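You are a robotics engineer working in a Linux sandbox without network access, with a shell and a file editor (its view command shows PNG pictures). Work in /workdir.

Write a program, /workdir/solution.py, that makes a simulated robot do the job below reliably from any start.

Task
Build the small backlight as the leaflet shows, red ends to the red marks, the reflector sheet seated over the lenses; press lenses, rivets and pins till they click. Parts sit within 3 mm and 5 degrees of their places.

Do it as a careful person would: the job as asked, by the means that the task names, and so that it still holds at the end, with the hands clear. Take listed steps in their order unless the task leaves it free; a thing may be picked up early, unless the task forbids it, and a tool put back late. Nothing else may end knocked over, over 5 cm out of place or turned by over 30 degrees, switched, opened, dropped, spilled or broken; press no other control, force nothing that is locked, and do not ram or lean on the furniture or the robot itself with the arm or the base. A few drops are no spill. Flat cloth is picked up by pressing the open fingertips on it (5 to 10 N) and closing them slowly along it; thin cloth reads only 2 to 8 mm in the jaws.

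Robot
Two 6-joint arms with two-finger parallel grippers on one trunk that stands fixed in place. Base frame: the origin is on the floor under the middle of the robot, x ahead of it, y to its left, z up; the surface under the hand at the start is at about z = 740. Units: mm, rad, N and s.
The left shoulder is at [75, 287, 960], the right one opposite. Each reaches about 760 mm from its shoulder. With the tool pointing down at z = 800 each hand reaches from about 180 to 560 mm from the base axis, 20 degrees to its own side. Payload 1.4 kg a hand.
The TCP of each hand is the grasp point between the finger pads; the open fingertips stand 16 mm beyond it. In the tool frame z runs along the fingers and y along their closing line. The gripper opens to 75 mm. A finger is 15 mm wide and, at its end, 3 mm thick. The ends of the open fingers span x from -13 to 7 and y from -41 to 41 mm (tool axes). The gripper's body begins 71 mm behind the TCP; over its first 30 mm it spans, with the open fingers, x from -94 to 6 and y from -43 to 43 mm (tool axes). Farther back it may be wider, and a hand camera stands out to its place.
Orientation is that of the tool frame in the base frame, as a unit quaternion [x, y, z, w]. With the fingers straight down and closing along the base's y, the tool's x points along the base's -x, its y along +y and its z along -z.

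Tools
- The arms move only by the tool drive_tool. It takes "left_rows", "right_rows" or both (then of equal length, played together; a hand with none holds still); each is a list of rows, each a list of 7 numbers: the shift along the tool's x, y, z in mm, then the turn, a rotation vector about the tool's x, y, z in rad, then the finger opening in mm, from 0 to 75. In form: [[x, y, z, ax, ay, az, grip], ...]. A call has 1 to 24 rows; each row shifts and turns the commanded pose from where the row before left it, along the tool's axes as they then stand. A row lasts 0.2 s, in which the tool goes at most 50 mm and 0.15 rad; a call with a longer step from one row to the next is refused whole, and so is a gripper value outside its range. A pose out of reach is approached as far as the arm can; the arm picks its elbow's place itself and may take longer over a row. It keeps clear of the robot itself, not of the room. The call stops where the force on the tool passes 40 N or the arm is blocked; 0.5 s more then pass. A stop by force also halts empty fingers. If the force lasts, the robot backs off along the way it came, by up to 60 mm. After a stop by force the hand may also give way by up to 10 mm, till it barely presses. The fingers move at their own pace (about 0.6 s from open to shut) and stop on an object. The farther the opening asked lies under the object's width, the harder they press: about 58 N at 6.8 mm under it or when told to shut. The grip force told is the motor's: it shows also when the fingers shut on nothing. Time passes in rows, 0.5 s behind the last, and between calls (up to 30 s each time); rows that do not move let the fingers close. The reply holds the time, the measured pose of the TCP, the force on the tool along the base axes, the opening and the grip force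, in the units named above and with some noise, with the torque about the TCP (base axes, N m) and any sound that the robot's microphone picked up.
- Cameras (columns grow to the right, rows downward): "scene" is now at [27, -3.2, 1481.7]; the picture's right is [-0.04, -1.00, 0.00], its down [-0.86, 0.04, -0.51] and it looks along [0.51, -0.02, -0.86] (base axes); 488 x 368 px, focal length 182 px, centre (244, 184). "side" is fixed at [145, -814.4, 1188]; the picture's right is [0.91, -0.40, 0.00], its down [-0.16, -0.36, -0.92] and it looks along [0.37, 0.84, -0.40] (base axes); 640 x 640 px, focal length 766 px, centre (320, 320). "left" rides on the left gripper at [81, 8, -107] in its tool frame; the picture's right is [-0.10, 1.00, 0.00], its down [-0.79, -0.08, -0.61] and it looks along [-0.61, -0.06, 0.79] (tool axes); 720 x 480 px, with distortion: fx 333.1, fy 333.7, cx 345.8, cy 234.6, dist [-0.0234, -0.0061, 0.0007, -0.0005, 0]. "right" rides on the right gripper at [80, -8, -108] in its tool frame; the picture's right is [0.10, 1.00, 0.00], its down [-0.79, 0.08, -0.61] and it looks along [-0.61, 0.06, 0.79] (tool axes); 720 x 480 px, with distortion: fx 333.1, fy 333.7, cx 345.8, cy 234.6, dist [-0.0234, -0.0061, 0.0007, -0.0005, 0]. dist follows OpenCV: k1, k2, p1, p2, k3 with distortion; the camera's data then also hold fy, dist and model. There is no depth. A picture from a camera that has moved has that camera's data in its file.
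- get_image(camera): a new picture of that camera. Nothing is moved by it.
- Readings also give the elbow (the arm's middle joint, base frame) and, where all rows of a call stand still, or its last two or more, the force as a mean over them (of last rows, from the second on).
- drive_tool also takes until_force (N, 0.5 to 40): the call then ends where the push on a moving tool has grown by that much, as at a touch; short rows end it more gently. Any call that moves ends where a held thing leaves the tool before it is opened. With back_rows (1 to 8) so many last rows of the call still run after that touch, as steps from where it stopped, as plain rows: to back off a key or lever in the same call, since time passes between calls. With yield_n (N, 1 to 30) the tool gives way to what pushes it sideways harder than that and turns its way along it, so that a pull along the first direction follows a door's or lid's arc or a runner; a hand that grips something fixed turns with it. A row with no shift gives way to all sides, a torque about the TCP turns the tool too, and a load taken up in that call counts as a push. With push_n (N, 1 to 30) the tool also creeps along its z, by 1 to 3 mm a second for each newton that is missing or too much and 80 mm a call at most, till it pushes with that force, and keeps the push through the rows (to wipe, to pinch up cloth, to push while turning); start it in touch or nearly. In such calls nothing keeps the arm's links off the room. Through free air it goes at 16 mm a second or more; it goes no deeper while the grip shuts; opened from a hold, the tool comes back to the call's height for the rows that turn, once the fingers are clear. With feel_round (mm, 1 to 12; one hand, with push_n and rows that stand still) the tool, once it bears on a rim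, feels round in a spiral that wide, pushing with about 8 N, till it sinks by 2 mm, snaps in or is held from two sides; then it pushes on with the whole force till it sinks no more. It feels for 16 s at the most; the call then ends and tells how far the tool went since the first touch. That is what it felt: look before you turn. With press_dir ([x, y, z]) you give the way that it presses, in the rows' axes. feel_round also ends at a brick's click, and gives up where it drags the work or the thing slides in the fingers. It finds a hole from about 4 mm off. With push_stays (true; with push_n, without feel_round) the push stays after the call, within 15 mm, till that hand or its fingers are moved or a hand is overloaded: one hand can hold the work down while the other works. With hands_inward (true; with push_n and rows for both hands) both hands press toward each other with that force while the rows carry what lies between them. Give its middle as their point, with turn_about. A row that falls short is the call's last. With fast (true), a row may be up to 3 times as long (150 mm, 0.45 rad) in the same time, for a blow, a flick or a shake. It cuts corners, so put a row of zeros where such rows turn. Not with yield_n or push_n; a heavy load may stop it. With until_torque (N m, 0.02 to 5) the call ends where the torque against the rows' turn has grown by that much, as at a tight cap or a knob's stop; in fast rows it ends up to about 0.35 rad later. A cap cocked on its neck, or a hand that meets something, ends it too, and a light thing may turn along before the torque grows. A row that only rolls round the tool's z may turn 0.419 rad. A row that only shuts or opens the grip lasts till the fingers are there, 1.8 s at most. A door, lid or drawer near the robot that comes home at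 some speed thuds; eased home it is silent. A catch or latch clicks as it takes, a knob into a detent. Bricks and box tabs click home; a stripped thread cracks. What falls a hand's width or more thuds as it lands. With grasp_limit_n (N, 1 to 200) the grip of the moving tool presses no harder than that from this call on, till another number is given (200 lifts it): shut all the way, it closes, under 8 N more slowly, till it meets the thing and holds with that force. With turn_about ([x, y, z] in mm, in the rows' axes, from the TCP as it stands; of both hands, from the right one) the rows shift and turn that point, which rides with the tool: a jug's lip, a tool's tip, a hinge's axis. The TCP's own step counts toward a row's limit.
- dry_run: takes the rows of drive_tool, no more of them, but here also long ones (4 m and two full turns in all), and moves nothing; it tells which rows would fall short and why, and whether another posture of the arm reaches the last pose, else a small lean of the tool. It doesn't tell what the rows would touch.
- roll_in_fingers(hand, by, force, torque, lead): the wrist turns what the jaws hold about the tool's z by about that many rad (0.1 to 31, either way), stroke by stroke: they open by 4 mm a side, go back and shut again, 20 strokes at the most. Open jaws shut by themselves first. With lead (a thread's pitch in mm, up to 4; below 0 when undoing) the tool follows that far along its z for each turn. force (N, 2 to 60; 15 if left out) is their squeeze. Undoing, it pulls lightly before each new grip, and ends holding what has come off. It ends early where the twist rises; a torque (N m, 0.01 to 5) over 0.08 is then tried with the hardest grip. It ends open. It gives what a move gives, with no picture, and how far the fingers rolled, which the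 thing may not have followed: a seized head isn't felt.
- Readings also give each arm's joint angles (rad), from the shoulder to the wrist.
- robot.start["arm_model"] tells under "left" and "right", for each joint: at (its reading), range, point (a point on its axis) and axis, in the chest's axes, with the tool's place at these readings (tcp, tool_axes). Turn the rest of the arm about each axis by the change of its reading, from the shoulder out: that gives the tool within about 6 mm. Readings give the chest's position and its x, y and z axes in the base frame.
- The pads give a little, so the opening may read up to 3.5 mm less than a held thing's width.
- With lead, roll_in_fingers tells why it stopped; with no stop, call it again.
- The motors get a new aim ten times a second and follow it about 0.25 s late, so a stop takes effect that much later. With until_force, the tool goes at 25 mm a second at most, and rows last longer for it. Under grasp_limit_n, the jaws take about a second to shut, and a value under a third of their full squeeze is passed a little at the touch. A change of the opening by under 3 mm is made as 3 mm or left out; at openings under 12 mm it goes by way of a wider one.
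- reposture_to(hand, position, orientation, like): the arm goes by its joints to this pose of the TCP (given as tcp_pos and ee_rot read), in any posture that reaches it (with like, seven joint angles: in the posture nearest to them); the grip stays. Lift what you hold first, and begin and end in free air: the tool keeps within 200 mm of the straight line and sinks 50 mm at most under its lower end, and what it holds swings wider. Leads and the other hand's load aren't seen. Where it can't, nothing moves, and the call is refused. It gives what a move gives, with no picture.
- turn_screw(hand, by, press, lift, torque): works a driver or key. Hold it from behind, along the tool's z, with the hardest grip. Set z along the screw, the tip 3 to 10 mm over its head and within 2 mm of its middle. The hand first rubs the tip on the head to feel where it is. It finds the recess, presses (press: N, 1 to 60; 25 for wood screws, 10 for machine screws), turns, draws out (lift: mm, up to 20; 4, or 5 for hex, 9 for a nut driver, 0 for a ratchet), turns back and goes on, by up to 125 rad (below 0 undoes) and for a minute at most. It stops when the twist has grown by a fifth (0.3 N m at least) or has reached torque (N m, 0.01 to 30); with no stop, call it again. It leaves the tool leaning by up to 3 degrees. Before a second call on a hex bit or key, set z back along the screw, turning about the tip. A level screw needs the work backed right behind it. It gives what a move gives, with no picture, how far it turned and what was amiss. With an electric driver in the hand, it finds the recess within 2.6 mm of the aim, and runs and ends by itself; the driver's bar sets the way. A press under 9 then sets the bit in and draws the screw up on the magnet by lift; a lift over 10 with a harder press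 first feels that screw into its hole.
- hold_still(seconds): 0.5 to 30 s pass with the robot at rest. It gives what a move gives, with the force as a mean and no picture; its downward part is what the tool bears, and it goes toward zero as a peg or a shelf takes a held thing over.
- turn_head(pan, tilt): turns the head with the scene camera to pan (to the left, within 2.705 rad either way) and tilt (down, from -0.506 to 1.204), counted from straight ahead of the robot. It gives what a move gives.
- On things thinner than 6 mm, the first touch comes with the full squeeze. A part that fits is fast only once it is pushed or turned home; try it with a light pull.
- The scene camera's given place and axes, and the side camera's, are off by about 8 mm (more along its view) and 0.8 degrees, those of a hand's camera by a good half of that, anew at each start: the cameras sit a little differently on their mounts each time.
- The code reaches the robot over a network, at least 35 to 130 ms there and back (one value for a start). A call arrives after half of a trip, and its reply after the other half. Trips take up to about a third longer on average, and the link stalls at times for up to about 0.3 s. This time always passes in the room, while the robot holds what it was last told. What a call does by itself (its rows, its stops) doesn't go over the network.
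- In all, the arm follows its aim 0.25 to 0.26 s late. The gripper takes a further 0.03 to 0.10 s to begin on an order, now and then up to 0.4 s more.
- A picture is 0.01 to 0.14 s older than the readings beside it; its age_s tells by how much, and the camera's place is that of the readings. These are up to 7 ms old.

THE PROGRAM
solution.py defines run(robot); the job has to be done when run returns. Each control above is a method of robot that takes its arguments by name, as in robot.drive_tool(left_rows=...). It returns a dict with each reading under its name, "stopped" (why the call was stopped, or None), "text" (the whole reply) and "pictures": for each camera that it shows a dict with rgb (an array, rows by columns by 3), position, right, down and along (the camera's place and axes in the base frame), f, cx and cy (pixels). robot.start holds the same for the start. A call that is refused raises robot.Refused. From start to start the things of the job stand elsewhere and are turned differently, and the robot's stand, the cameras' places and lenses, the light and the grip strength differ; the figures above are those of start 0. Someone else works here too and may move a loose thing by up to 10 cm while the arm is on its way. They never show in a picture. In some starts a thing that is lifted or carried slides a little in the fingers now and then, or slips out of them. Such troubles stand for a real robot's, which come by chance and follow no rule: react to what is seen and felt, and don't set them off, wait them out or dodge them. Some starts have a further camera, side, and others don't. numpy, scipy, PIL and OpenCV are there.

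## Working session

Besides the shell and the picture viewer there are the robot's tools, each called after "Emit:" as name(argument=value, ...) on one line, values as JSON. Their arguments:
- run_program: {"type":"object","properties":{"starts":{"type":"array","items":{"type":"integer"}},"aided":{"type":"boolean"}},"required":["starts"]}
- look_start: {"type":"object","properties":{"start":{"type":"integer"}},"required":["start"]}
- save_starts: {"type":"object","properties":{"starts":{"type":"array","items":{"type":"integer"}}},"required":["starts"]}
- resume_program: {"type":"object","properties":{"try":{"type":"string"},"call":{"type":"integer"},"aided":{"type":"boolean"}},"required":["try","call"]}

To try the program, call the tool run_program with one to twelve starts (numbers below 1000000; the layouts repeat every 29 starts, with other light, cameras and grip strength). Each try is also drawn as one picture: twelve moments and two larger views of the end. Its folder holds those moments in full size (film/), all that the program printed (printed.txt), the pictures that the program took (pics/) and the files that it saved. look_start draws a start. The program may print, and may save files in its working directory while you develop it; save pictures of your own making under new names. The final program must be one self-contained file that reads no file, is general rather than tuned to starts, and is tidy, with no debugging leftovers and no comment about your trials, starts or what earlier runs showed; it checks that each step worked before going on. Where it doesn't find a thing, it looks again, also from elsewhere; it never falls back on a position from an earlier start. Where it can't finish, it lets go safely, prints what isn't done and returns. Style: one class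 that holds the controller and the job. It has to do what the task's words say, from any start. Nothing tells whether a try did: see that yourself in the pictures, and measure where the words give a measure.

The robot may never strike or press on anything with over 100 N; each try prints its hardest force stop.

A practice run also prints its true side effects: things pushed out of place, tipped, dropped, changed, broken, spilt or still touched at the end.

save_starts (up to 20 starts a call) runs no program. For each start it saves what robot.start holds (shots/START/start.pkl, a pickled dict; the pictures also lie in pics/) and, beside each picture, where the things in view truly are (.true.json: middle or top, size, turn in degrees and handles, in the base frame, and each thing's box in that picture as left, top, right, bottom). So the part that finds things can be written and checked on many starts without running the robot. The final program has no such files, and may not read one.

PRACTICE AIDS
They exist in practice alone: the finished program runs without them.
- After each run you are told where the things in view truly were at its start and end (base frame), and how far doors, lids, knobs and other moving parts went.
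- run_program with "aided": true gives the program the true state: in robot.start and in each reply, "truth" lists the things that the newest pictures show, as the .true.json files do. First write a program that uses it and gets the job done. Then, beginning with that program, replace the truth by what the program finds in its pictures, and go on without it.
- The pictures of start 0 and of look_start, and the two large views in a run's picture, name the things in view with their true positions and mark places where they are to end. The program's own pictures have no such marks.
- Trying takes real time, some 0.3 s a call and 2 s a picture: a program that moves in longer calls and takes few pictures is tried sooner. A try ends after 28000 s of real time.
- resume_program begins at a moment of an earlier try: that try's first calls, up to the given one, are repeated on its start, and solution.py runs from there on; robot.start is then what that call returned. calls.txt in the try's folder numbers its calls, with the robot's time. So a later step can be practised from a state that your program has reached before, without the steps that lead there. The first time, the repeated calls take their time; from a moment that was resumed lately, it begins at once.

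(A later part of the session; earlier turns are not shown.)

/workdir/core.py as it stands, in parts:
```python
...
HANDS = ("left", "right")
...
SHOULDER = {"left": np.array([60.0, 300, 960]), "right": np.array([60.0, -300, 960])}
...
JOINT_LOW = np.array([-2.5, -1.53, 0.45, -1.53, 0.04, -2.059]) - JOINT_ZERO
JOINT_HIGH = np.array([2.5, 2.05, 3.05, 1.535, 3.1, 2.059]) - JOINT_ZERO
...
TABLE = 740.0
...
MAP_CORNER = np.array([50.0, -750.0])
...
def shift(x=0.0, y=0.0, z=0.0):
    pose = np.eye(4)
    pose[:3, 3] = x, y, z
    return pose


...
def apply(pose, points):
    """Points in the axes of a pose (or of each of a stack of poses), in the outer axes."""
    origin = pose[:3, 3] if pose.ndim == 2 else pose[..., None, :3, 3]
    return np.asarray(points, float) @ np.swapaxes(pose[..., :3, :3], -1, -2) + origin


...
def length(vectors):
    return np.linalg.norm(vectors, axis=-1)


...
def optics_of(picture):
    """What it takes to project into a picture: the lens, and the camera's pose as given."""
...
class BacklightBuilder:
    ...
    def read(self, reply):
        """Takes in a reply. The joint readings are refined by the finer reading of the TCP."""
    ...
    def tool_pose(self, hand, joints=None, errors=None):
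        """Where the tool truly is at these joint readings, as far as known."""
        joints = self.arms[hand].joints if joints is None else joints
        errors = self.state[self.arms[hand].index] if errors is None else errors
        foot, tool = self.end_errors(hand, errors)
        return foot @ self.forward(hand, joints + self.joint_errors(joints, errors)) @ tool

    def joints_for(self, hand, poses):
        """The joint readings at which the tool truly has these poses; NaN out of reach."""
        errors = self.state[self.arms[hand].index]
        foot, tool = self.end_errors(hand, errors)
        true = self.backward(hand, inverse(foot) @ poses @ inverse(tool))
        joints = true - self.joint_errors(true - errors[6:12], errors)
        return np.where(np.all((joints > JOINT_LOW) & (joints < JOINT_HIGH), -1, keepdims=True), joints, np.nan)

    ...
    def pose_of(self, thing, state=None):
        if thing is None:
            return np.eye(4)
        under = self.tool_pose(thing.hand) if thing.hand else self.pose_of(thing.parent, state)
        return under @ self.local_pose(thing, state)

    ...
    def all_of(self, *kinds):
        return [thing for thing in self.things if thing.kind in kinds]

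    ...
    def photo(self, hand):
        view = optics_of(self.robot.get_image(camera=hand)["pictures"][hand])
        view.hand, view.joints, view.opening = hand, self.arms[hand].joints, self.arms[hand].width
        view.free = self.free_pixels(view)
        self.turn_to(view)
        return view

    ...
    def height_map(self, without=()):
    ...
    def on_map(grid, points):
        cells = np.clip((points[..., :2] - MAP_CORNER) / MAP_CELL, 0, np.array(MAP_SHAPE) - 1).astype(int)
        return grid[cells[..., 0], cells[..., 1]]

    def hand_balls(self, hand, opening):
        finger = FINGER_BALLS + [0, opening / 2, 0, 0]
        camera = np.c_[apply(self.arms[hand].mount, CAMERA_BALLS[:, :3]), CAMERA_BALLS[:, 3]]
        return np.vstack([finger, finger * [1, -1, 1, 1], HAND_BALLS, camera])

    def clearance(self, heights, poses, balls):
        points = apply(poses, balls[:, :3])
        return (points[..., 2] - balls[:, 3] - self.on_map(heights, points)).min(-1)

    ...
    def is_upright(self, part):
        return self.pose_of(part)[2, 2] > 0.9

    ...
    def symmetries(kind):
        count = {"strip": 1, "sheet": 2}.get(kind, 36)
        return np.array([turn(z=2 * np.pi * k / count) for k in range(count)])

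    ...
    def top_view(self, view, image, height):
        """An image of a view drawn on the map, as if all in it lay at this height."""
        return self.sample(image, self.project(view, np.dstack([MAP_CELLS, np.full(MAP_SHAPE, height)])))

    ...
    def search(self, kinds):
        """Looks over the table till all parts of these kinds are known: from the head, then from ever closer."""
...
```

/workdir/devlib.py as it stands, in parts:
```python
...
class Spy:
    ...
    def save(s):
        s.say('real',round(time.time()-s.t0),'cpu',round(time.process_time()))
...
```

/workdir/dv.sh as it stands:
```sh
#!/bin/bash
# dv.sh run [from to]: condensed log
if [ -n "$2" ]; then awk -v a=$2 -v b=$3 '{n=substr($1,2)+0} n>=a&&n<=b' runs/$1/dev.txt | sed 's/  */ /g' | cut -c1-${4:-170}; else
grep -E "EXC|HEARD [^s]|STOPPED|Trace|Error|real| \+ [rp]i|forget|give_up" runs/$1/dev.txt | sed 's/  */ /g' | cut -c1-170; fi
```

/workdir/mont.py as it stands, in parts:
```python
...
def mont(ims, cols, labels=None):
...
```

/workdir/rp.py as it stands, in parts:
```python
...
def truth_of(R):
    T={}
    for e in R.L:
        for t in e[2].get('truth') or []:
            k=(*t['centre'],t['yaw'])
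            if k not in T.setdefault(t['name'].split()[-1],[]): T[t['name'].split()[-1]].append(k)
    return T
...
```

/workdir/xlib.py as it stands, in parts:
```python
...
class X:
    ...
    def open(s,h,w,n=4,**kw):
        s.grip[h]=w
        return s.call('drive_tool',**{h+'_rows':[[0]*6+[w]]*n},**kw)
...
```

```bash
cd /workdir && cat devlib.py tmp/pl.py; tail -12 runs/022_start100/dev.txt | cut -c1-200
```

```text
import zlib, pickle, time, traceback, copy
np.set_printoptions(precision=2,suppress=True,linewidth=200)
class Spy:
    limit=2700
    def __init__(s,robot):
        s.r=robot; s.start=robot.start; s.Refused=robot.Refused; s.log=[('start',None,robot.start,None)]; s.b=None; s.f=open('dev.txt','w'); s.t0=time.time(); s.t=0; s.depth=0; s.truth=robot.start.get('truth')
        s.stream=open('log.pkl','wb'); pickle.dump(s.log[0],s.stream)
    def say(s,*a): print(f'[{len(s.log)-1} {s.t:.0f}s]'+' '*s.depth,*a,file=s.f,flush=True)
    def __getattr__(s,name):
        def call(**k):
            if time.time()-s.t0>s.limit: raise KeyboardInterrupt
            o=getattr(s.r,name)(**k)
            st=None
            if name=='get_image' and s.b is not None: st=zlib.compress(pickle.dumps({a:v for a,v in s.b.__dict__.items() if a not in('robot','views','reading') and not callable(v)}),1)
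            oo=dict(o); oo['pictures']={c:{**p,'rgb':cv2.imencode('.png',p['rgb'],[cv2.IMWRITE_PNG_COMPRESSION,1])[1]} for c,p in o.get('pictures',{}).items()}
            s.t=o.get('time_s',s.t)
            if name=='get_image': s.truth=o.get('truth')
            if o.get('heard'): s.say('HEARD',o['heard'])
            if o.get('stopped'): s.say('STOPPED',o['stopped'])
            s.log.append(None); pickle.dump((name,k,oo,st),s.stream); s.stream.flush(); return o
        return call
    def save(s):
        s.say('real',round(time.time()-s.t0),'cpu',round(time.process_time()))
def load_log(run):
    f=open(f'/workdir/runs/{run}/log.pkl','rb'); L=[]
    try:
        while 1: L.append(pickle.load(f))
    except Exception: pass
    return L[0] if isinstance(L[0],list) else L
def restore(r,run,i):
    L=load_log(run)
    while L[i][3] is None: i-=1
    b=r.b=BacklightBuilder.__new__(BacklightBuilder); b.__dict__.update(pickle.loads(zlib.decompress(L[i][3]))); b.robot=r; b.read(r.hold_still(seconds=.5))
    for h in HANDS: b.arms[h].command=b.forward(h,b.arms[h].joints); b.arms[h].lag=np.eye(4)
    return b
def brief(b,a):
    if isinstance(a,Record):
        if hasattr(a,'rest'): P=b.pose_of(a); return f'{a.kind}#{a.index[0]//6}{P[:3,3].round(1)}y{np.degrees(np.arctan2(P[1,0],P[0,0])):.0f}t{np.degrees(np.arccos(min(1,P[2,2]))):.0f}'
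        if hasattr(a,'grasp'): return f'{a.hand} {brief(b,a.part)} cost{a.cost:.1f} lean{np.degrees(np.arccos(-a.grasp[2,2])):.0f} -> {a.stop.seat or a.end[:3,3].round()}'
        return 'rec'
    if isinstance(a,np.ndarray): return str(a[:3,3].round(1) if a.shape==(4,4) else a.round(1))
    return '' if callable(a) else str(a)
def trace(r,names):
    for n in names:
        def mk(n,f):
            def g(b,*a,**k):
                r.b=b; r.say(n,*[brief(b,x) for x in a]); r.depth+=1
                try: return f(b,*a,**k)
                except Exception as e:
                    if not hasattr(e,'told'): e.told=1; r.say('EXC',repr(e))
                    raise
                finally: r.depth-=1
            return g
        if hasattr(BacklightBuilder,n): setattr(BacklightBuilder,n,mk(n,getattr(BacklightBuilder,n)))
    B=BacklightBuilder
    def wrapm(n,after,before=lambda *a,**k:None):
        f=getattr(B,n)
        def g(b,*a,**k):
            c=before(b,*a,**k); o=f(b,*a,**k); after(b,o,c,*a,**k); return o
        setattr(B,n,g)
    wrapm('add_thing',lambda b,o,c,*a,**k:r.say('+',brief(b,o)))
    seen=[]
    wrapm('absorb',lambda b,o,c,v,t,p,*a,**k:seen.append(f'{t.kind}#{t.index[0]//6}:{len(p)}/{np.median(o):.2f}/d{length((inverse(b.tool_pose(v.hand))@b.pose_of(t)-c)[:3,3]):.1f}'),lambda b,v,t,*a,**k:inverse(b.tool_pose(v.hand))@b.pose_of(t))
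    def looked(b,o,c,hand,wanted=None,*a,**k): r.say('look',hand,wanted and (wanted.kind,bool(wanted.seen)) or '',*seen); seen.clear()
    wrapm('look',looked)
    def loaded(b,o,c,v): h=b.arms[v.hand]; r.say('load w',h.width,b.state[h.held.index]*[1,1,1,57,57,57],*seen); seen.clear()
    wrapm('check_load',loaded)
    def moved(b,o,c,hand,pose,*a,**k): r.say('  mv',apply(pose,FINGERTIPS).round(1),'miss',(apply(b.tool_pose(hand),FINGERTIPS)-apply(pose,FINGERTIPS)).round(1),'F',b.arms[hand].force,'w',b.arms[hand].width)
    wrapm('move',moved)
    wrapm('set_grip',lambda b,o,c,hand,*a,**k:r.say('  grip',a,b.arms[hand].width,apply(b.tool_pose(hand),FINGERTIPS).round(1)))
NAMES='survey calibrate_camera inspect find_large learn_arm search examine pick deliver press_home let_go check_seat withdraw take_stock fit_one forget give_up count_seated'.split()
import sys,time,json,glob; sys.path.insert(0,'/workdir')
from rp import *
def layout(k):
    T={}
    for f in glob.glob(f'/workdir/shots/{k}/pics/*.true.json'):
        for t in json.load(open(f))['things']: T.setdefault(t['name'].split()[-1],set()).add((*t['centre'],t['yaw']))
    b=BacklightBuilder(Record(start=pickle.load(open(f'/workdir/shots/{k}/start.pkl','rb'))))
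    (x,y,z,a),=T['pan']; b.pan=b.add_thing('pan',shift(x,y,TABLE)@turn(z=a*DEG),ANY_WAY)
    (x,y,z,a),=T['sheet']; b.add_thing('sheet',shift(x,y,TABLE)@turn(z=a*DEG),ANY_WAY)
    x,y,z,a=max(T['strip'],key=lambda t:t[1]); board=b.add_thing('board',shift(x,y,TABLE)@turn(z=a*DEG)@shift(y=-82),ANY_WAY)
    b.table=(MAP_CELLS[...,0]>x-205)&(MAP_CELLS[...,1]>y-335)&(MAP_CELLS[...,1]<y+830)
    for kind,P in (('strip',STRIP_RESTS),('lens',LENS_POSTS)):
        for p in P: b.add_thing(kind,shift(*p),ANY_WAY,board)
    for x,y,z,a in T['rivet']: b.add_thing('rivet',shift(x,y,max(z-9,TABLE)),ANY_WAY)
    return b
if __name__=='__main__':
  for k in map(int,sys.argv[1:]):
    b=layout(k); t0=time.time(); s=f'{k}:'
    for kind in list(HANDLING)[:4]:
        s+=' |'
        while b.free_seats(kind):
            seat,part=b.next_pair(kind); s+=' '
            for _ in range(4):
                c=b.plan(part,seat); s+=f'{c.hand[0]}{c.cost:.0f}/{np.degrees(np.arccos(-c.grasp[2,2])):.0f}'+'>'*(not c.stop.seat)
                b.put(part,c.end,ANY_WAY,c.stop.parent); part.seat=c.stop.seat
                if part.seat: break
    print(s,round(time.time()-t0),flush=True)
[637 1009s]  inspect pan#9[442.1 202.5 740. ]y90t0
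[639 1014s]   look left ('pan', True) sheet#10:14/0.16/d0.2
[639 1014s] fit_one pin
[639 1014s]  EXC RuntimeError('no hand can bring a pin to its place')
[639 1014s] withdraw
[639 1014s] take_stock
[641 1020s]  inspect pan#9[442.1 202.6 740. ]y90t0
[643 1024s]   look left ('pan', True) sheet#10:15/0.22/d0.4
[643 1024s] fit_one pin
[643 1024s]  EXC RuntimeError('no hand can bring a pin to its place')
[643 1024s] give_up
[644 1030s] real 1576 cpu 107
```

```bash
cd /workdir/tmp && cat > a5.py <<'E'
from pl2 import *
R=Rep('022_start100'); b=R.b
v=R.photo(R.pics[-1],True); b.failures=0
print(b.state[b.arms['right'].index][3:6], np.degrees(b.state[b.arms['right'].index][[0,1,2,6,7,8,9,10,11]]))
for p in [p for p in b.all_of('pin') if not p.seat]:
    print(b.pose_of(p)[:3,3],b.pose_of(p)[:3,2])
    heights, grasps = b.height_map(without=[p]), b.grasps(p)
    turns=b.symmetries('pin'); tools=b.pose_of(p)@turns[:,None]@grasps.poses
    q=b.joints_for('right',tools); q40=b.joints_for('right',shift(z=40)@tools)
    ok=~np.isnan(q[...,0]); print('reach',ok.any(0)*1); ok2=ok&~np.isnan(q40[...,0]); print('+40  ',ok2.any(0)*1)
    balls=b.hand_balls('right',26)
    for g in np.where(ok.any(0))[0]:
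        t=tools[ok[:,g],g]
        print(g,np.degrees(np.arccos(-grasps.poses[g][2,2])).round(),'clear',b.clearance(heights,t,balls).max().round(1),b.clearance(heights,t,balls[balls[:,3]>=2]).max().round(1),'tight',np.minimum(q[ok[:,g],g]-JOINT_LOW-[0,0,.06,0,0,0],JOINT_HIGH-q[ok[:,g],g]).min(1).max().round(2))
    print(b.on_map(heights,b.pose_of(p)[:3,3]))
save('h',(b.height_map()-740)*3)
E
PYTHONPATH=$PYTHONPATH:. python3 a5.py
```

```text
[-11.61   0.53   1.54] [ 0.28 -1.4   0.07  0.26  1.34 -0.2  -3.08  1.06 -1.33]
[ 765.68 -122.37  740.  ] [0. 0. 1.]
reach [0 0 0 0 0 0 0 0 0 0 0 0 0 0 0 0 0 0 0 0 0 0 0 0 0 0 0 0 0 0 0 0 0 0 0 0 0 0 0 0 0 0 0 0 0 0 1 0 0 0 0 0 0 1 1 0 0 0 0 0 0 1 1 1 0 0 0 0 1 1 1 1 1 0 0 1 1 1]
+40   [0 0 0 0 0 0 0 0 0 0 0 0 0 0 0 0 0 0 0 0 0 0 0 0 0 0 0 0 0 0 0 0 0 0 0 0 0 0 0 0 0 0 0 0 0 0 1 0 0 0 0 0 0 1 1 0 0 0 0 0 0 1 1 1 0 0 0 0 1 1 1 1 1 0 0 1 1 1]
46 63.0 clear -13.4 -13.4 tight -0.02
53 63.0 clear -10.6 -10.6 tight 0.0
54 64.0 clear -18.5 -18.5 tight 0.06
61 64.0 clear -15.6 -15.6 tight 0.07
62 66.0 clear -23.6 -23.6 tight 0.12
63 64.0 clear -24.7 -24.7 tight 0.03
68 64.0 clear -20.4 -20.4 tight 0.04
69 66.0 clear -20.7 -20.7 tight 0.12
70 67.0 clear -28.6 -28.6 tight 0.17
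71 66.0 clear -30.0 -30.0 tight 0.09
72 65.0 clear -31.2 -31.2 tight 0.02
75 65.0 clear -47.3 -47.3 tight 0.03
76 66.0 clear -25.6 -25.6 tight 0.11
77 67.0 clear -25.7 -25.7 tight 0.16
740.0
[ 778.44 -281.28  740.  ] [0. 0. 1.]
reach [0 0 0 0 0 0 0 0 0 0 0 0 0 0 0 0 0 0 0 0 0 0 1 0 0 0 0 0 0 1 1 0 0 0 0 0 0 1 1 1 0 0 0 0 1 1 1 1 0 0 0 1 1 1 1 1 1 0 0 1 1 1 1 1 1 1 1 1 1 1 1 1 1 1 1 1 1 1]
+40   [0 0 0 0 0 0 0 0 0 0 0 0 0 0 0 0 0 0 0 0 0 0 1 0 0 0 0 0 0 1 1 0 0 0 0 0 0 1 1 1 0 0 0 0 1 1 1 1 0 0 0 1 1 1 1 1 1 0 0 1 1 1 1 1 1 1 1 1 1 1 1 1 1 1 1 1 1 1]
22 58.0 clear -0.2 8.9 tight -0.05
29 58.0 clear -7.4 -7.4 tight -0.04
30 60.0 clear -0.2 8.1 tight 0.05
37 60.0 clear -12.2 -12.2 tight 0.06
38 61.0 clear -0.2 3.6 tight 0.12
39 59.0 clear 0.7 3.4 tight -0.03
44 59.0 clear -16.3 -16.3 tight -0.02
45 61.0 clear -17.5 -17.5 tight 0.13
46 63.0 clear -1.4 -1.4 tight 0.17
47 61.0 clear -2.0 -2.0 tight 0.07
51 60.0 clear -20.7 -20.7 tight -0.05
52 61.0 clear -21.7 -21.7 tight 0.07
53 63.0 clear -22.6 -22.6 tight 0.18
54 64.0 clear -6.5 -6.5 tight 0.22
55 63.0 clear -7.3 -7.3 tight 0.15
56 61.0 clear -8.1 -8.1 tight 0.04
59 61.0 clear -26.2 -26.2 tight 0.06
60 63.0 clear -27.0 -27.0 tight 0.15
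61 64.0 clear -27.6 -27.6 tight 0.23
62 66.0 clear -11.6 -11.6 tight 0.26
63 64.0 clear -12.7 -12.7 tight 0.2
64 63.0 clear -13.6 -13.6 tight 0.12
65 61.0 clear -15.0 -15.0 tight -0.03
66 61.0 clear -30.0 -30.0 tight -0.01
67 63.0 clear -31.8 -31.8 tight 0.14
68 64.0 clear -32.4 -32.4 tight 0.21
69 66.0 clear -32.7 -32.7 tight 0.26
70 67.0 clear -16.6 -16.6 tight 0.3
71 66.0 clear -18.0 -18.0 tight 0.25
72 65.0 clear -19.2 -19.2 tight 0.19
73 63.0 clear -20.9 -20.9 tight 0.08
74 63.0 clear -35.9 -35.9 tight 0.1
75 65.0 clear -37.3 -37.3 tight 0.2
76 66.0 clear -37.6 -37.6 tight 0.26
77 67.0 clear -37.7 -37.7 tight 0.3
740.0
```

```bash
cd /workdir && cat miss.py; grep -a "search\|+ pin\|+ rivet\|examine\|EXC" runs/022_start96/dev.txt | tr -s ' ' | cut -c1-90 | head -90
```

```text
"""miss.py run x y [lo hi]: all views in which a table point shows"""
import sys; from rp import *
R=Rep(sys.argv[1]); b=R.b; p=np.array([float(sys.argv[2]),float(sys.argv[3]),752]); lo,hi=map(int,sys.argv[4:6]); ims=[]
for i in R.pics:
    if not lo<=i<=hi: continue
    v=R.photo(i,True); c=b.project(v,p).astype(int); H=32
    if not(0<c[0]<720 and 0<c[1]<480) or not v.free[c[1],c[0]]: continue
    im=cv2.resize(np.pad(v.rgb,((H,H),(H,H),(0,0)))[c[1]:c[1]+2*H,c[0]:c[0]+2*H].astype('u1'),None,fx=3,fy=3,interpolation=cv2.INTER_CUBIC); cv2.putText(im,str(i),(2,14),0,.5,(255,255,0),2); ims.append(im)
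    s=v.camera[:3,3]-p
    plain = tuple(MARKS) if b.setbacks else ("board",)
    allowed = 1 - b.cover(v, [t for t in b.things if t.kind not in plain], 1)
    B=[(px,k) for px,k in b.blobs(v,allowed) if length(px-c)<12]
    print(i,c,'d',length(s).round(),'el',(s[2]/length(s)).round(2),'allowed',allowed[c[1],c[0]],'table',b.on_map(b.table,p),[(k,b.best_posture([v],['rivet' if k else 'pin'],px,b.ground_map()).merit.round(2)) for px,k in B])
save(sys.argv[6],mont(ims[:16],8))
[26 54s] search ['lens', 'rivet', 'pin']
[29 62s] examine [ 467. -355. 752.]
[33 69s] + rivet#22[ 470.4 -364.6 740. ]y0t0
[33 69s] + rivet#23[ 419.7 -300.5 758. ]y180t180
[33 69s] examine [609. -69. 752.]
[37 78s] + rivet#24[618.7 -71.6 740. ]y0t0
[37 78s] + rivet#25[ 638.2 -111.1 740. ]y0t0
[37 78s] examine [ 615. -165. 752.]
[41 86s] + pin#26[ 618.7 -169.4 740. ]y0t0
[41 86s] + pin#27[ 671. -128.1 740. ]y0t0
[41 86s] examine [609. 61. 752.]
[46 101s] examine [293. 233. 752.]
[50 108s] examine [303. 175. 752.]
[54 115s] examine [317. 73. 752.]
[58 123s] examine [309. 143. 752.]
[62 130s] examine [325. 37. 752.]
[66 138s] examine [289. 289. 752.]
[70 145s] examine [315. 107. 752.]
[74 153s] examine [301. 205. 752.]
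[81 166s] examine [ 322.5 -275.3 753.5]
[85 174s] + pin#28[ 322.8 -275.6 740. ]y0t0
[87 178s] examine [611.2 61.9 753.5]
[94 196s] examine [656.4 278.8 747. ]
[121 257s] examine [645.8 374.2 747. ]
[136 285s] examine [611.2 62. 753.5]
[177 401s] examine [657.5 165.5 747. ]
[713 1216s] search ['pin']
[715 1220s] examine [609. 61. 752.]
[719 1229s] examine [289. 289. 752.]
[723 1237s] examine [295. 231. 752.]
[727 1244s] examine [291. 263. 752.]
[736 1260s] examine [608.9 61.1 753.5]
[745 1281s] examine [652. 279.7 747. ]
[764 1324s] examine [650.7 313.5 747. ]
[779 1356s] examine [609.1 61.5 753.5]
[870 1573s] search ['pin']
[873 1579s] examine [609. 61. 752.]
[877 1588s] examine [289. 279. 752.]
[881 1596s] examine [323. 43. 752.]
[890 1615s] examine [609.2 61.9 753.5]
[925 1694s] examine [609.4 62.5 753.5]
[930 1708s] + pin#29[610.2 61.4 740. ]y0t0
[967 1771s] EXC RuntimeError('the pin did not come into the jaws')
[973 1784s] search ['pin']
[975 1788s] examine [619. 63. 752.]
[979 1797s] + pin#30[616.9 58.4 747. ]y15t90
```

```bash
cd /workdir/tmp && cat > a6.py <<'E'
from pl2 import *
import os
for run in sorted(os.listdir('/workdir/runs')):
    if run<'013': continue
    try:
        R=Rep(run); b=R.b; v=R.photo(R.pics[-1],True)
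    except Exception as e: print(run,'--'); continue
    T=truth_of(R); pan=T.get('pan',[(0,0)])[-1]
    pins=[]
    v=R.photo([i for i in R.pics if i<140][-1],True)
    far=sorted([(round(min(length((b.pose_of(p)[:3,3]-SHOULDER[h]-b.state[b.arms[h].index][3:6])[:2]) for h in HANDS)),p.kind[0]+('' if b.is_upright(p) else 'L')) for p in b.all_of('pin','rivet')])[::-1][:3]
    print(run,'L',int(run.split('start')[1])%29,[b.state[b.arms[h].index][3].round(1) for h in HANDS],[np.degrees(b.state[b.arms[h].index][9]).round(1) for h in HANDS],'gauge',(b.pose_of(b.pan)[:2,3]-pan[:2]).round(1),far)
E
PYTHONPATH=$PYTHONPATH:. python3 a6.py 2>&1 | sed 's/np.float64//g'
```

```text
013_start0 L 0 [(-16.8), (12.2)] [(-3.4), (3.1)] gauge [-0.8 -1.9] [(695, 'r'), (639, 'r'), (635, 'r')]
013_start5 L 5 [(-2.8), (7.9)] [(-1.5), (1.9)] gauge [ 0.1 -0.8] [(638, 'r'), (606, 'p'), (540, 'p')]
014_start16 L 16 [(-4.3), (-1.6)] [(-0.9), (-0.5)] gauge [ 0.6 -0.8] [(645, 'p'), (619, 'p'), (587, 'p')]
014_start7 L 7 [(9.4), (11.6)] [(1.9), (2.9)] gauge [0.4 0. ] [(518, 'p'), (516, 'r'), (393, 'r')]
015_start36 L 7 [(7.9), (12.8)] [(2.0), (2.8)] gauge [-0.3 -0.4] [(714, 'r'), (594, 'r'), (518, 'p')]
015_start45 L 16 [(-3.2), (-0.6)] [(-1.1), (-0.6)] gauge [ 4.5 -2.2] [(704, 'r'), (644, 'p'), (619, 'p')]
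016_start22 L 22 [(4.5), (9.6)] [(1.4), (2.5)] gauge [ 0.4 -1. ] [(556, 'p'), (421, 'r'), (403, 'r')]
016_start4 L 4 [(3.2), (3.7)] [(0.5), (0.7)] gauge [-0.5 -1.3] [(726, 'r'), (724, 'p'), (645, 'p')]
017_start33 L 4 [(3.6), (2.0)] [(0.5), (0.7)] gauge [ 0.5 -2.1] [(727, 'r'), (645, 'p'), (606, 'p')]
017_start51 L 22 [(6.3), (9.9)] [(1.2), (2.4)] gauge [ 0.9 -1. ] [(694, 'p'), (557, 'p'), (421, 'r')]
018_start51 --
019_start54 L 25 [(6.7), (-10.2)] [(1.4), (-3.2)] gauge [ 0.8 -1.9] [(630, 'r'), (614, 'p'), (573, 'r')]
019_start60 L 2 [(-2.2), (6.1)] [(-1.6), (0.3)] gauge [1.7 2.4] [(658, 'r'), (635, 'p'), (618, 'r')]
019_start62 L 4 [(4.4), (4.6)] [(0.5), (0.7)] gauge [ 1. -1.] [(724, 'p'), (645, 'p'), (605, 'p')]
019_start65 L 7 [(9.5), (13.0)] [(2.0), (2.7)] gauge [0.8 0.6] [(594, 'r'), (519, 'p'), (516, 'r')]
020_start101 L 14 [(9.1), (-4.2)] [(2.6), (-0.5)] gauge [-2.1  0.5] [(587, 'p'), (580, 'pL'), (578, 'r')]
020_start98 L 11 [(-6.4), (1.1)] [(-1.7), (-0.1)] gauge [ 2.1 -0.2] [(709, 'r'), (655, 'rL'), (629, 'p')]
021_start102 L 15 [(-1.4), (24.1)] [(-1.0), (4.8)] gauge [ 2.  -0.5] [(681, 'r'), (644, 'p'), (636, 'r')]
021_start127 L 11 [(-6.7), (0.3)] [(-1.6), (-0.1)] gauge [ 1.7 -1. ] [(709, 'r'), (629, 'p'), (552, 'rL')]
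022_start100 L 13 [(-14.2), (-11.2)] [(-3.4), (-3.1)] gauge [1.  1.1] [(738, 'p'), (730, 'p'), (672, 'p')]
022_start104 L 17 [(25.5), (-13.2)] [(7.2), (-2.9)] gauge [1.4 0.1] [(627, 'p'), (613, 'r'), (509, 'p')]
022_start89 L 2 [(-3.8), (5.3)] [(-1.5), (0.4)] gauge [0.5 0.6] [(704, 'r'), (657, 'r'), (634, 'p')]
022_start96 L 9 [(-23.9), (6.6)] [(-6.3), (1.3)] gauge [ 1.5 -1.1] [(628, 'p'), (600, 'r'), (596, 'r')]
```

```bash
cd /workdir && python3 miss.py 022_start96 610 61 41 145 m 2>&1 | sed 's/np.float64//g;s/np.//g' | head -24
```

```text
41 [493 257] d 379.0 el 0.38 allowed 1.0 table True [(False_, (0.79))]
44 [347 137] d 212.0 el 0.55 allowed 1.0 table True []
46 [346 138] d 210.0 el 0.54 allowed 1.0 table True []
56 [703 234] d 379.0 el 0.51 allowed 1.0 table True [(False_, (0.76))]
60 [598 326] d 416.0 el 0.47 allowed 1.0 table True [(False_, (0.76))]
70 [ 26 350] d 481.0 el 0.4 allowed 1.0 table True [(False_, (0.67))]
72 [649 286] d 395.0 el 0.49 allowed 1.0 table True [(False_, (0.79))]
81 [490 308] d 671.0 el 0.47 allowed 1.0 table True [(False_, (0.72))]
87 [556 193] d 487.0 el 0.56 allowed 1.0 table True [(False_, (0.84))]
90 [346 138] d 212.0 el 0.55 allowed 1.0 table True []
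92 [343 135] d 209.0 el 0.55 allowed 1.0 table True []
94 [110 257] d 629.0 el 0.46 allowed 1.0 table True [(False_, (0.73))]
96 [115 213] d 350.0 el 0.27 allowed 1.0 table True [(False_, (0.79))]
103 [ 50 192] d 578.0 el 0.5 allowed 1.0 table True [(False_, (0.74))]
105 [245  50] d 224.0 el 0.49 allowed 1.0 table True [(False_, (0.85))]
107 [464 292] d 607.0 el 0.51 allowed 1.0 table True [(False_, (0.72))]
109 [563 148] d 422.0 el 0.59 allowed 1.0 table True [(False_, (0.84))]
121 [114 237] d 571.0 el 0.51 allowed 1.0 table True [(False_, (0.73))]
123 [ 29 237] d 421.0 el 0.25 allowed 1.0 table True [(False_, (0.83))]
131 [ 84 211] d 535.0 el 0.54 allowed 1.0 table True [(False_, (0.79))]
136 [364 283] d 442.0 el 0.48 allowed 1.0 table True [(False_, (0.59))]
139 [344 141] d 214.0 el 0.55 allowed 1.0 table True []
141 [343 134] d 210.0 el 0.55 allowed 1.0 table True []
144 [599 240] d 500.0 el 0.32 allowed 1.0 table True [(True_, (0.49)), (False_, (0.8))]
```

View /workdir/tmp/m.png

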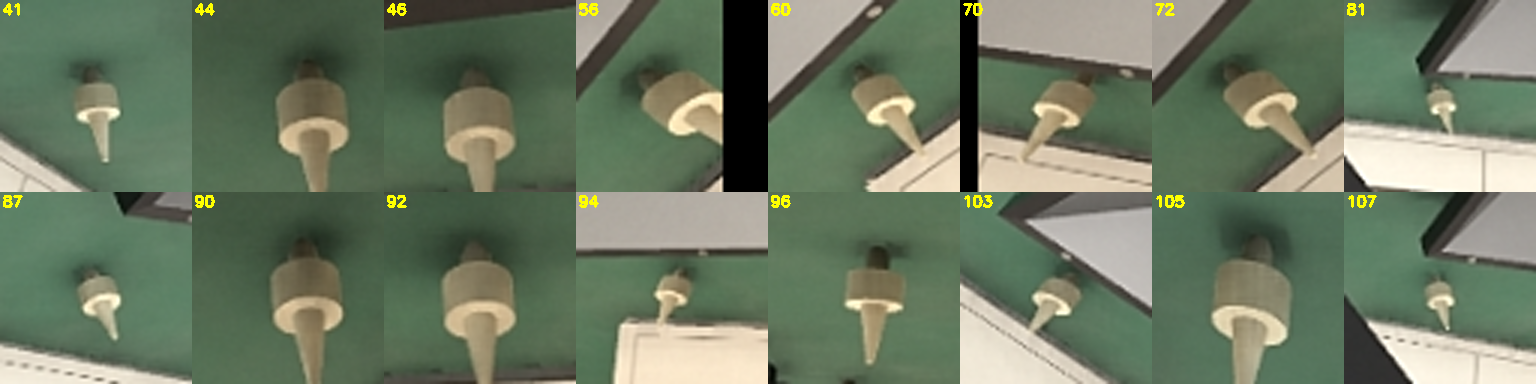

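```bash
cd /workdir && cat > att.py <<'E'
"""att.py RUN...: press attempts: height above seat / force at each step"""
import sys,re,numpy as np
num=r'\[([^\]]*)\]'
for run in sys.argv[1:]:
    L=open(f'runs/{run}/dev.txt',errors='ignore').read().split('\n'); on=False; print(run)
    for l in L:
        if ' deliver ' in l: kind=re.search(r'(\w+)#',l)[1]; hand=l.split('deliver ')[1][0]; lean=re.search(r'lean(\d+)',l)[1]
        if 'press_home' in l: on=kind!='strip'; S=[]; idx=l.split()[0][1:]; continue
        if on and ' mv ' in l:
            m=re.findall(num,l); p,e,F=[np.array(x.split(),float) for x in m[1:4]]; S.append((p[2],p[2]+e[2],F[2]))
        elif on and 'HEARD' in l: S.append('*' if 'snap' in l else '!')
        elif on and not ('look' in l or 'load' in l):
            on=False; P=[s for s in S if not isinstance(s,str)]
            k=next((k for k in range(len(P)-1) if abs(P[k][0]-P[k+1][0]-5)<.25),None)
            if k is None: continue
            z0=P[k][0]-(1 if kind=='lens' else 8); F0=P[k][2]; out=''; n=0; low=False
            for s in S:
                if isinstance(s,str): out+=s; continue
                if s[0]<P[k][0]-2.5:
                    if not low: n+=1; out+=' |'
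                    low=True; out+=f' {s[1]-z0:.1f}/{s[2]-F0:.0f}'
                else: low=False; F0=s[2]
            if kind!='lens' or n>1: print(' ',idx,kind[0],hand,lean,out[:230])
E
python3 att.py 013_start5 015_start45 020_start101 020_start98 022_start100 022_start96 022_start104 021_start127 015_start36
```

```text
013_start5
  132 l l 12  | 5.2/7 4.5/10 3.8/15 | 5.3/4 4.6/9 3.8/13 | 4.9/5 4.1/9 3.4/14 | 4.6/6 4.2/9 3.5/14 | 4.7/5 4.2/10 3.4/14 | 4.7/6 4.0/11 3.3/16
  478 l l 28  | 0.5/17 | 0.1/24 | -1.0/20 | -2.0/26 | -1.4/25 | -1.1/21* -3.3/29 -2.1/17
015_start45
  452 r r 32  | 4.1/-0 0.1/2* -3.7/13 -0.4/1
  480 r l 28  | 3.3/0 -0.4/4* -3.3/14 -1.0/4
  501 r r 32  | 3.6/0 0.1/4 -0.5/9* -3.0/18 -1.1/7
  525 r r 56  | 3.7/4 -1.6/7 -4.4/15* -6.5/16 0.5/-3
  553 p r 20  | 5.7/4 1.7/12* -3.0/16 1.4/-3
  573 p r 36  | 5.0/5 1.4/11* -2.8/14 1.3/-4
  597 p l 40  | 4.4/5 1.0/11* -3.0/8 0.2/-9
  616 p l 44  | 6.0/7 4.5/16 3.7/23 6.4/3 | 4.6/6 2.0/10* -2.7/7 0.3/-7
020_start101
  481 r l 20  | 6.1/8 3.9/14 2.4/22 1.2/25 6.3/2 | 4.4/1 -0.2/2 -1.0/5* -4.0/14 -1.3/4
  511 r l 44  | 3.6/0 0.0/5 -2.2/15* -4.0/17 -0.6/2
  533 r r 24  | 5.3/3 4.5/10 -2.6/10* -5.4/21 -0.6/-2
  552 r r 36  | 4.2/0 -0.3/3 -1.1/7* -5.0/15 -1.8/3
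  577 p l 28  | 5.6/5 0.8/12* -4.1/14 0.3/-3
  597 p l 24  | 5.3/3 2.3/10* -3.3/12 -0.9/0
  619 p r 36  | 5.1/5 -1.1/9* -4.8/19 0.0/-3
  674 p r 24  | 5.2/3 2.6/8* -3.5/14 -0.7/2
020_start98
  427 r l 44  | 3.7/0 0.0/4 -2.7/17* -4.3/22 -1.1/4
  467 r l 16  | 5.1/2 0.4/3 -0.3/7* -3.2/15 -1.7/4
022_start100
  469 r l 20  | 3.2/-0 -0.1/4* -2.5/12 -1.2/1
  491 r l 36  | 3.0/-1 0.0/4* -2.9/12 -0.9/1
  511 r r 44  | 4.9/-2 0.3/1 -0.3/4* -3.6/15 -1.3/7
  568 r r 48  | 5.7/2 0.7/2 -0.5/7 -4.1/17* -6.5/23 -1.4/5
  598 p r 48  | 5.3/7 0.0/9* -3.8/15 -0.1/2
  617 p r 48  | 5.2/7* -2.4/8 0.4/-2
022_start96
  555 r r 32  | 4.5/1 0.0/2 -0.4/6* -4.3/15 -1.3/6
  579 r r 48  | 5.7/1 0.3/2 -0.4/6 -4.7/16* -7.1/19 -1.9/3
  605 r r 36  | 6.0/2 4.8/10 2.5/20 1.8/25 4.9/8 | 4.1/-0 0.0/1 -0.9/7 -2.8/14* -5.2/22 -1.4/4
  698 r r 36  | 4.1/0 0.1/2 -1.1/6* -4.6/15 -2.0/6
  859 p r 16  | 5.4/5 1.3/12* -3.3/14 0.8/-4
  944 p r 32  | 5.5/3 2.8/8* -3.3/12 -0.4/-1
  991 p r 40  | 5.1/4* -3.0/8 1.2/-3
022_start104
  442 r l 16  | 6.0/6 3.4/14 2.0/19 1.3/23 6.0/6 | 3.7/1 -0.2/4 -2.7/11* -5.1/19 -0.7/1
  475 r l 52  | 3.9/0 0.5/4 -0.5/13 -2.3/19 -3.1/19 -3.8/23 -4.9/26 0.2/8 | 5.6/4 4.1/9 1.9/17 0.7/20 -0.1/24 6.1/0 | 2.8/-1 0.2/6 -1.6/10 -3.2/17 -5.4/24 -5.9/25 -7.7/25 -10.1/26 0.8/3 | 5.5/3 3.5/11 1.9/18 0.3/22 -0.5/24 -1.9/25 6.0/1
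  539 r l 11  | 4.9/3 3.6/7 2.3/14 0.4/21 -0.2/24 4.0/8 | 4.6/1 3.1/5 1.0/15 -0.4/21 -1.1/24 -2.4/26 2.9/6 | 4.4/2 3.0/7 1.2/13 -0.7/23 -2.3/26 -2.8/27 -3.4/29 3.0/6 | 5.1/2 4.0/5 2.0/13 0.4/20 -0.9/23 -2.3/26 -2.9/29 4.1/4
  629 r l 5  | 4.0/1 3.0/7 1.3/15 0.3/20 -0.7/22 3.2/8 | 4.0/1 2.5/8 0.6/16 -0.4/20 -1.7/24 -2.4/26 2.3/7 | 4.3/1 2.6/7 0.7/15 -1.1/23 -2.1/25 -3.1/27 2.4/9 | 4.7/1 2.7/7 0.3/16 -1.5/24 -2.2/25 -3.4/28 -5.2/29 2.5/4
021_start127
  180 r l 16  | 3.2/0 -0.5/6* -2.1/12 -1.0/2
  255 r l 16  | 2.3/-1 -0.5/4* -2.2/12 -1.2/4
015_start36
  415 r l 24  | 3.0/0 -0.1/3 -0.8/8* -3.7/15 -1.6/7
  439 r l 36  | 4.5/-0 0.2/3 -0.7/9* -4.1/18 -1.8/9
  460 r l 44  | 4.0/3 0.2/5 -1.9/16* -3.1/18 -1.1/7
```

```bash
cd /workdir && ./dv.sh 022_start96 954 968 170; ./dv.sh 022_start89 440 480 150 | grep -v " mv " | head -30
```

```text
[954 1747s] mv [427.8 108.8 792.4] miss [ 0.9 -0.2 -0.8] F [ 0.14 -0.19 -1.28] w 22.7
[954 1747s] fit_one pin
[954 1747s] pick left pin#29[610.6 62.4 740. ]y1t0 cost1.9 lean40 -> (-69.0, 0.0, 3.5)
[958 1759s] look left ('pin', True) pin#27:68/0.24/d1.7 pin#29:88/0.13/d0.6
[959 1762s] mv [613.4 60.8 757.1] miss [ 1.7 -7.1 3.1] F [ 0.4 -0.26 1.6 ] w 26.3
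[960 1762s] look left ('pin', False) pin#27:76/0.26/d1.6
[961 1763s] mv [613.5 60.8 754.6] miss [ 4.4 -7. 4.8] F [ 1.32 -0.41 1.51] w 26.3
[962 1764s] mv [613.5 60.8 754.6] miss [ 3.9 -6.4 4.6] F [ 0.9 -0.28 2.07] w 26.3
[963 1766s] mv [613.5 60.8 754.6] miss [ 3.4 -5.7 4.1] F [ 0.42 -0.43 2.02] w 26.3
[964 1767s] mv [613.5 60.8 754.6] miss [ 3.1 -5.5 3.6] F [ 0.8 -0.25 3.34] w 26.3
[965 1768s] mv [613.5 60.8 754.6] miss [-4.3 -2.4 -2.1] F [-0.28 0.27 1.08] w 26.3
[966 1770s] grip (0, 50) 0.0 [606.2 57.8 749.5]
[967 1771s] grip (26,) 25.9 [607.6 58. 750.3]
[967 1771s] EXC RuntimeError('the pin did not come into the jaws')
[967 1771s] withdraw
[968 1772s] mv [607.6 58. 785.3] miss [-1.8 -4. -1.9] F [-0.65 0.78 -1.27] w 25.9
[968 1772s] forget pin#29[610.4 61.9 739.9]y2t0
[968 1772s] take_stock
[440 671s] look right ('pan', True) sheet#10:10/0.40/d1.8 pan#9:4/0.14/d0.9
[440 671s] load w 12.4 [-0.26 0.1 -0.29 0.03 -1.54 0. ] rivet#22:44/0.18/d0.5
[442 673s] look right pan#9:4/0.19/d2.2 sheet#10:3/0.13/d0.2
[442 673s] load w 12.4 [-0.53 0.11 0.02 0.02 -2.23 0.03] rivet#22:50/0.15/d0.6
[442 673s] press_home right 
[449 682s] HEARD snap
[451 683s] let_go right [-70. -59. 3.5] pan#9[488.4 88.2 740. ]y77t0
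[452 684s] grip (23,) 23.2 [533.9 10.4 755.9]
[453 686s] fit_one rivet
[453 686s] pick right rivet#26[ 722.4 -308. 740. ]y-2t0 cost4.2 lean48 -> (70.0, -59.0, 3.5)
[455 689s] look right ('rivet', True) rivet#24:75/0.18/d1.1 rivet#26:80/0.24/d0.1
[457 692s] look right ('rivet', True) rivet#24:77/0.50/d0.6 pin#25:51/0.29/d0.1 rivet#26:68/0.19/d0.5
[459 694s] grip (0, 50) 12.4 [ 726.7 -308.1 756.2]
[460 696s] deliver right rivet#26[ 722.1 -309.1 779. ]y-2t0 cost1.4 lean48 -> (70.0, -59.0, 3.5)
[462 700s] look right ('pan', True) pan#9:3/0.24/d0.7
[462 700s] load w 12.4 [-1.49 -0.05 -0.48 -0.05 -0.36 0.01] rivet#26:42/0.33/d1.6
[464 702s] look right sheet#10:5/0.17/d1.9
[464 702s] load w 12.4 [-1.85 -0.05 0.04 -0.12 -0.54 0.05] rivet#26:44/0.34/d0.7
[464 702s] press_home right 
[473 714s] HEARD snap
[475 715s] let_go right [ 70. -59. 3.5] pan#9[488.6 88. 740. ]y77t0
[476 716s] grip (23,) 23.6 [562.7 146.6 756.6]
[477 718s] fit_one rivet
[477 718s] pick right rivet#23[ 628.5 -423.5 747. ]y108t90 cost34.5 lean51 -> [341. 141. 747.]
[479 724s] look right ('rivet', True) pin#29:66/0.38/d1.0 rivet#23:71/0.10/d0.4
```

```bash
cd /workdir && python3 sh.py 022_start96 958 960 && cd tmp && cat > a7.py <<'E'
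from pl2 import *
R=Rep('022_start96'); b=R.b
v=R.photo(960,True)
p=b.all_of('pin')[-1]; H=b.height_map(without=[p]); balls=b.hand_balls('left',26)
for i in (957,959,961,962,963,964,965):
    b.read(R.rd(i)); T=b.tool_pose('left'); P=apply(T,balls[:,:3]); c=P[:,2]-balls[:,3]-b.on_map(H,P); k=np.argsort(c)[:2]
    print(i,np.degrees(b.arms['left'].joints).round(1),[(balls[j].round().tolist(),P[j].round().tolist(),c[j].round(1)) for j in k]); 
print(np.degrees(JOINT_LOW),np.degrees(JOINT_HIGH)); print(b.pose_of(b.pan)); print(R.L[959][2]['text'][:300]); print(R.L[961][2]['text'][:300])
E
PYTHONPATH=$PYTHONPATH:. python3 a7.py
```

```text
957 [-24.8  62.6 -38.4 -58.8  -1.1  -0.8] [([5.0, -16.0, 16.0, 0.0], [602.0, 26.0, 810.0], np.float64(69.6)), ([5.0, -13.0, 16.0, 0.0], [603.0, 28.0, 810.0], np.float64(69.6))]
959 [-23.6  66.4 -33.2 -67.9  -2.4  -2.1] [([5.0, -16.0, 16.0, 0.0], [607.0, 41.0, 757.0], np.float64(17.0)), ([5.0, -13.0, 16.0, 0.0], [608.0, 44.0, 757.0], np.float64(17.0))]
961 [-23.5  66.6 -32.9 -69.   -2.5  -2.1] [([5.0, -16.0, 16.0, 0.0], [609.0, 41.0, 756.0], np.float64(15.5)), ([5.0, -13.0, 16.0, 0.0], [610.0, 44.0, 756.0], np.float64(15.5))]
962 [-23.5  66.6 -33.  -68.7  -2.6  -2.1] [([5.0, -16.0, 16.0, 0.0], [609.0, 42.0, 755.0], np.float64(15.3)), ([5.0, -13.0, 16.0, 0.0], [610.0, 44.0, 755.0], np.float64(15.3))]
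963 [-23.5  66.6 -33.1 -68.4  -2.5  -2.1] [([5.0, -16.0, 16.0, 0.0], [608.0, 43.0, 755.0], np.float64(14.9)), ([5.0, -13.0, 16.0, 0.0], [609.0, 45.0, 755.0], np.float64(14.9))]
964 [-23.5  66.7 -33.1 -68.4  -2.5  -2.1] [([5.0, -16.0, 16.0, 0.0], [608.0, 43.0, 754.0], np.float64(14.3)), ([5.0, -13.0, 16.0, 0.0], [609.0, 45.0, 754.0], np.float64(14.3))]
965 [-23.5  66.4 -32.1 -67.5  -2.5  -2.1] [([5.0, -16.0, 16.0, 0.0], [601.0, 46.0, 749.0], np.float64(8.7)), ([5.0, -13.0, 16.0, 0.0], [601.0, 49.0, 749.0], np.float64(8.7))]
[-143.24  -87.66  -64.22 -177.66  -87.71 -117.97] [143.24 117.46  84.75  -2.05  87.62 117.97]
[[  0.14   0.99   0.   415.54]
 [ -0.99   0.14   0.   174.5 ]
 [  0.     0.     1.   740.  ]
 [  0.     0.     0.     1.  ]]
time_s: 1761.6
left_tcp_pos: [612.2, 64.3, 759.4]
left_ee_rot: [0.172, 0.939, -0.047, 0.295]
left_wrist_force: [0.5, -0.1, 2.4]
left_mean force: [0.4, -0.26, 1.6]
left_wrist_torque: [0.0, 0.01, -0.06]
left_width: 26.3
left_grip_force: 0.1
left_joint angles: [0.412, 1.159, 0.0, 0.991, 0.386, 1.613, 0
time_s: 1763.2
left_tcp_pos: [614.6, 64.5, 757.6]
left_ee_rot: [0.171, 0.937, -0.047, 0.3]
left_wrist_force: [0.5, -0.6, 1.5]
left_mean force: [1.32, -0.41, 1.51]
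left_wrist_torque: [0.03, -0.02, 0.0]
left_width: 26.3
left_grip_force: 0.1
left_joint angles: [0.41, 1.162, 0.0, 0.997, 0.367, 1.614, 0.
```

View /workdir/tmp/m.png

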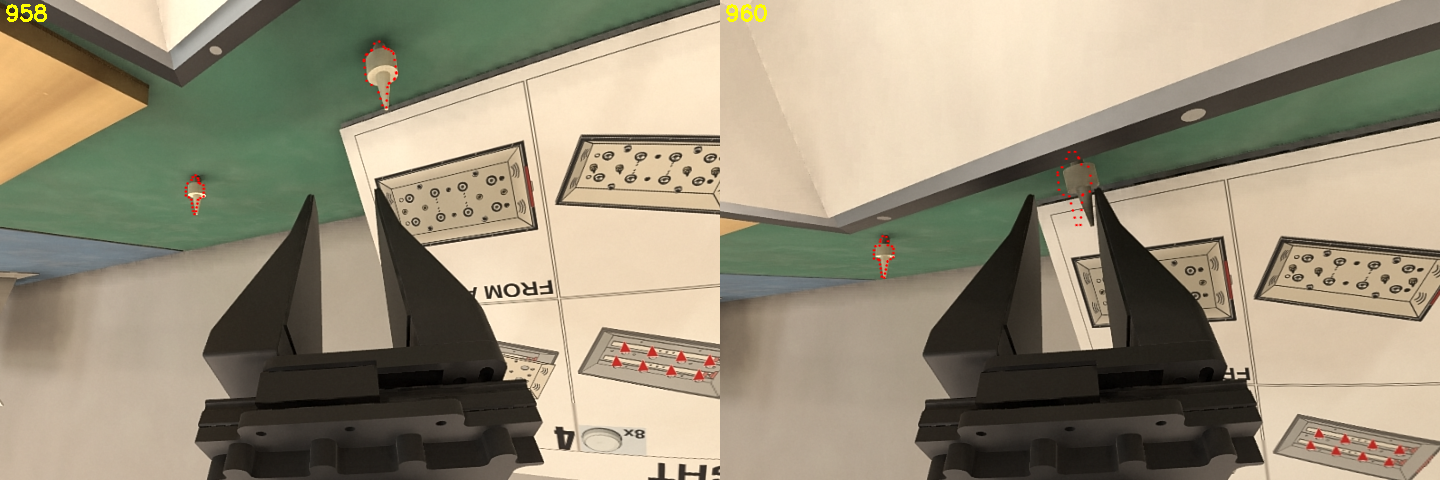

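```bash
cd /workdir/tmp && cat > a8.py <<'E'
from pl2 import *
ims=[]
for run,i in (('022_start96',958),('022_start100',None),('022_start89',None)):
    R=Rep(run); b=R.b
    v=R.photo(i or R.pics[-1],True)
    j=[k for k,e in enumerate(R.L) if e[0]=='get_image' and e[1]['camera']=='scene'][0]
    s=optics_of(dec(R.L[j][2])['pictures']['scene']); s.camera=b.head_error@s.camera
    print([t for e in R.L[:30] for t in e[2].get('truth') or [] if 'leaf' in t['name']][:1])
    for view in ([v] if i else [])+[s]:
        im=b.top_view(view,view.rgb,TABLE).astype('u1').copy()
        for h,c in ((1,(255,0,0)),(100,(0,0,255))):
            m=b.fixtures>TABLE+h; im[m&~ndimage.binary_erosion(m)]=c
        for p in b.all_of('pin','rivet'): cv2.circle(im,tuple(((b.pose_of(p)[:2,3]-MAP_CORNER)/2).astype(int)[::-1].tolist()),4,(255,0,255))
        ims.append(cv2.resize(im[130:420,170:640][::-1,::-1],None,fx=1.6,fy=1.6))
save('m',mont(ims,2))
E
PYTHONPATH=$PYTHONPATH:. python3 a8.py
```

```text
[]
[]
[]
```

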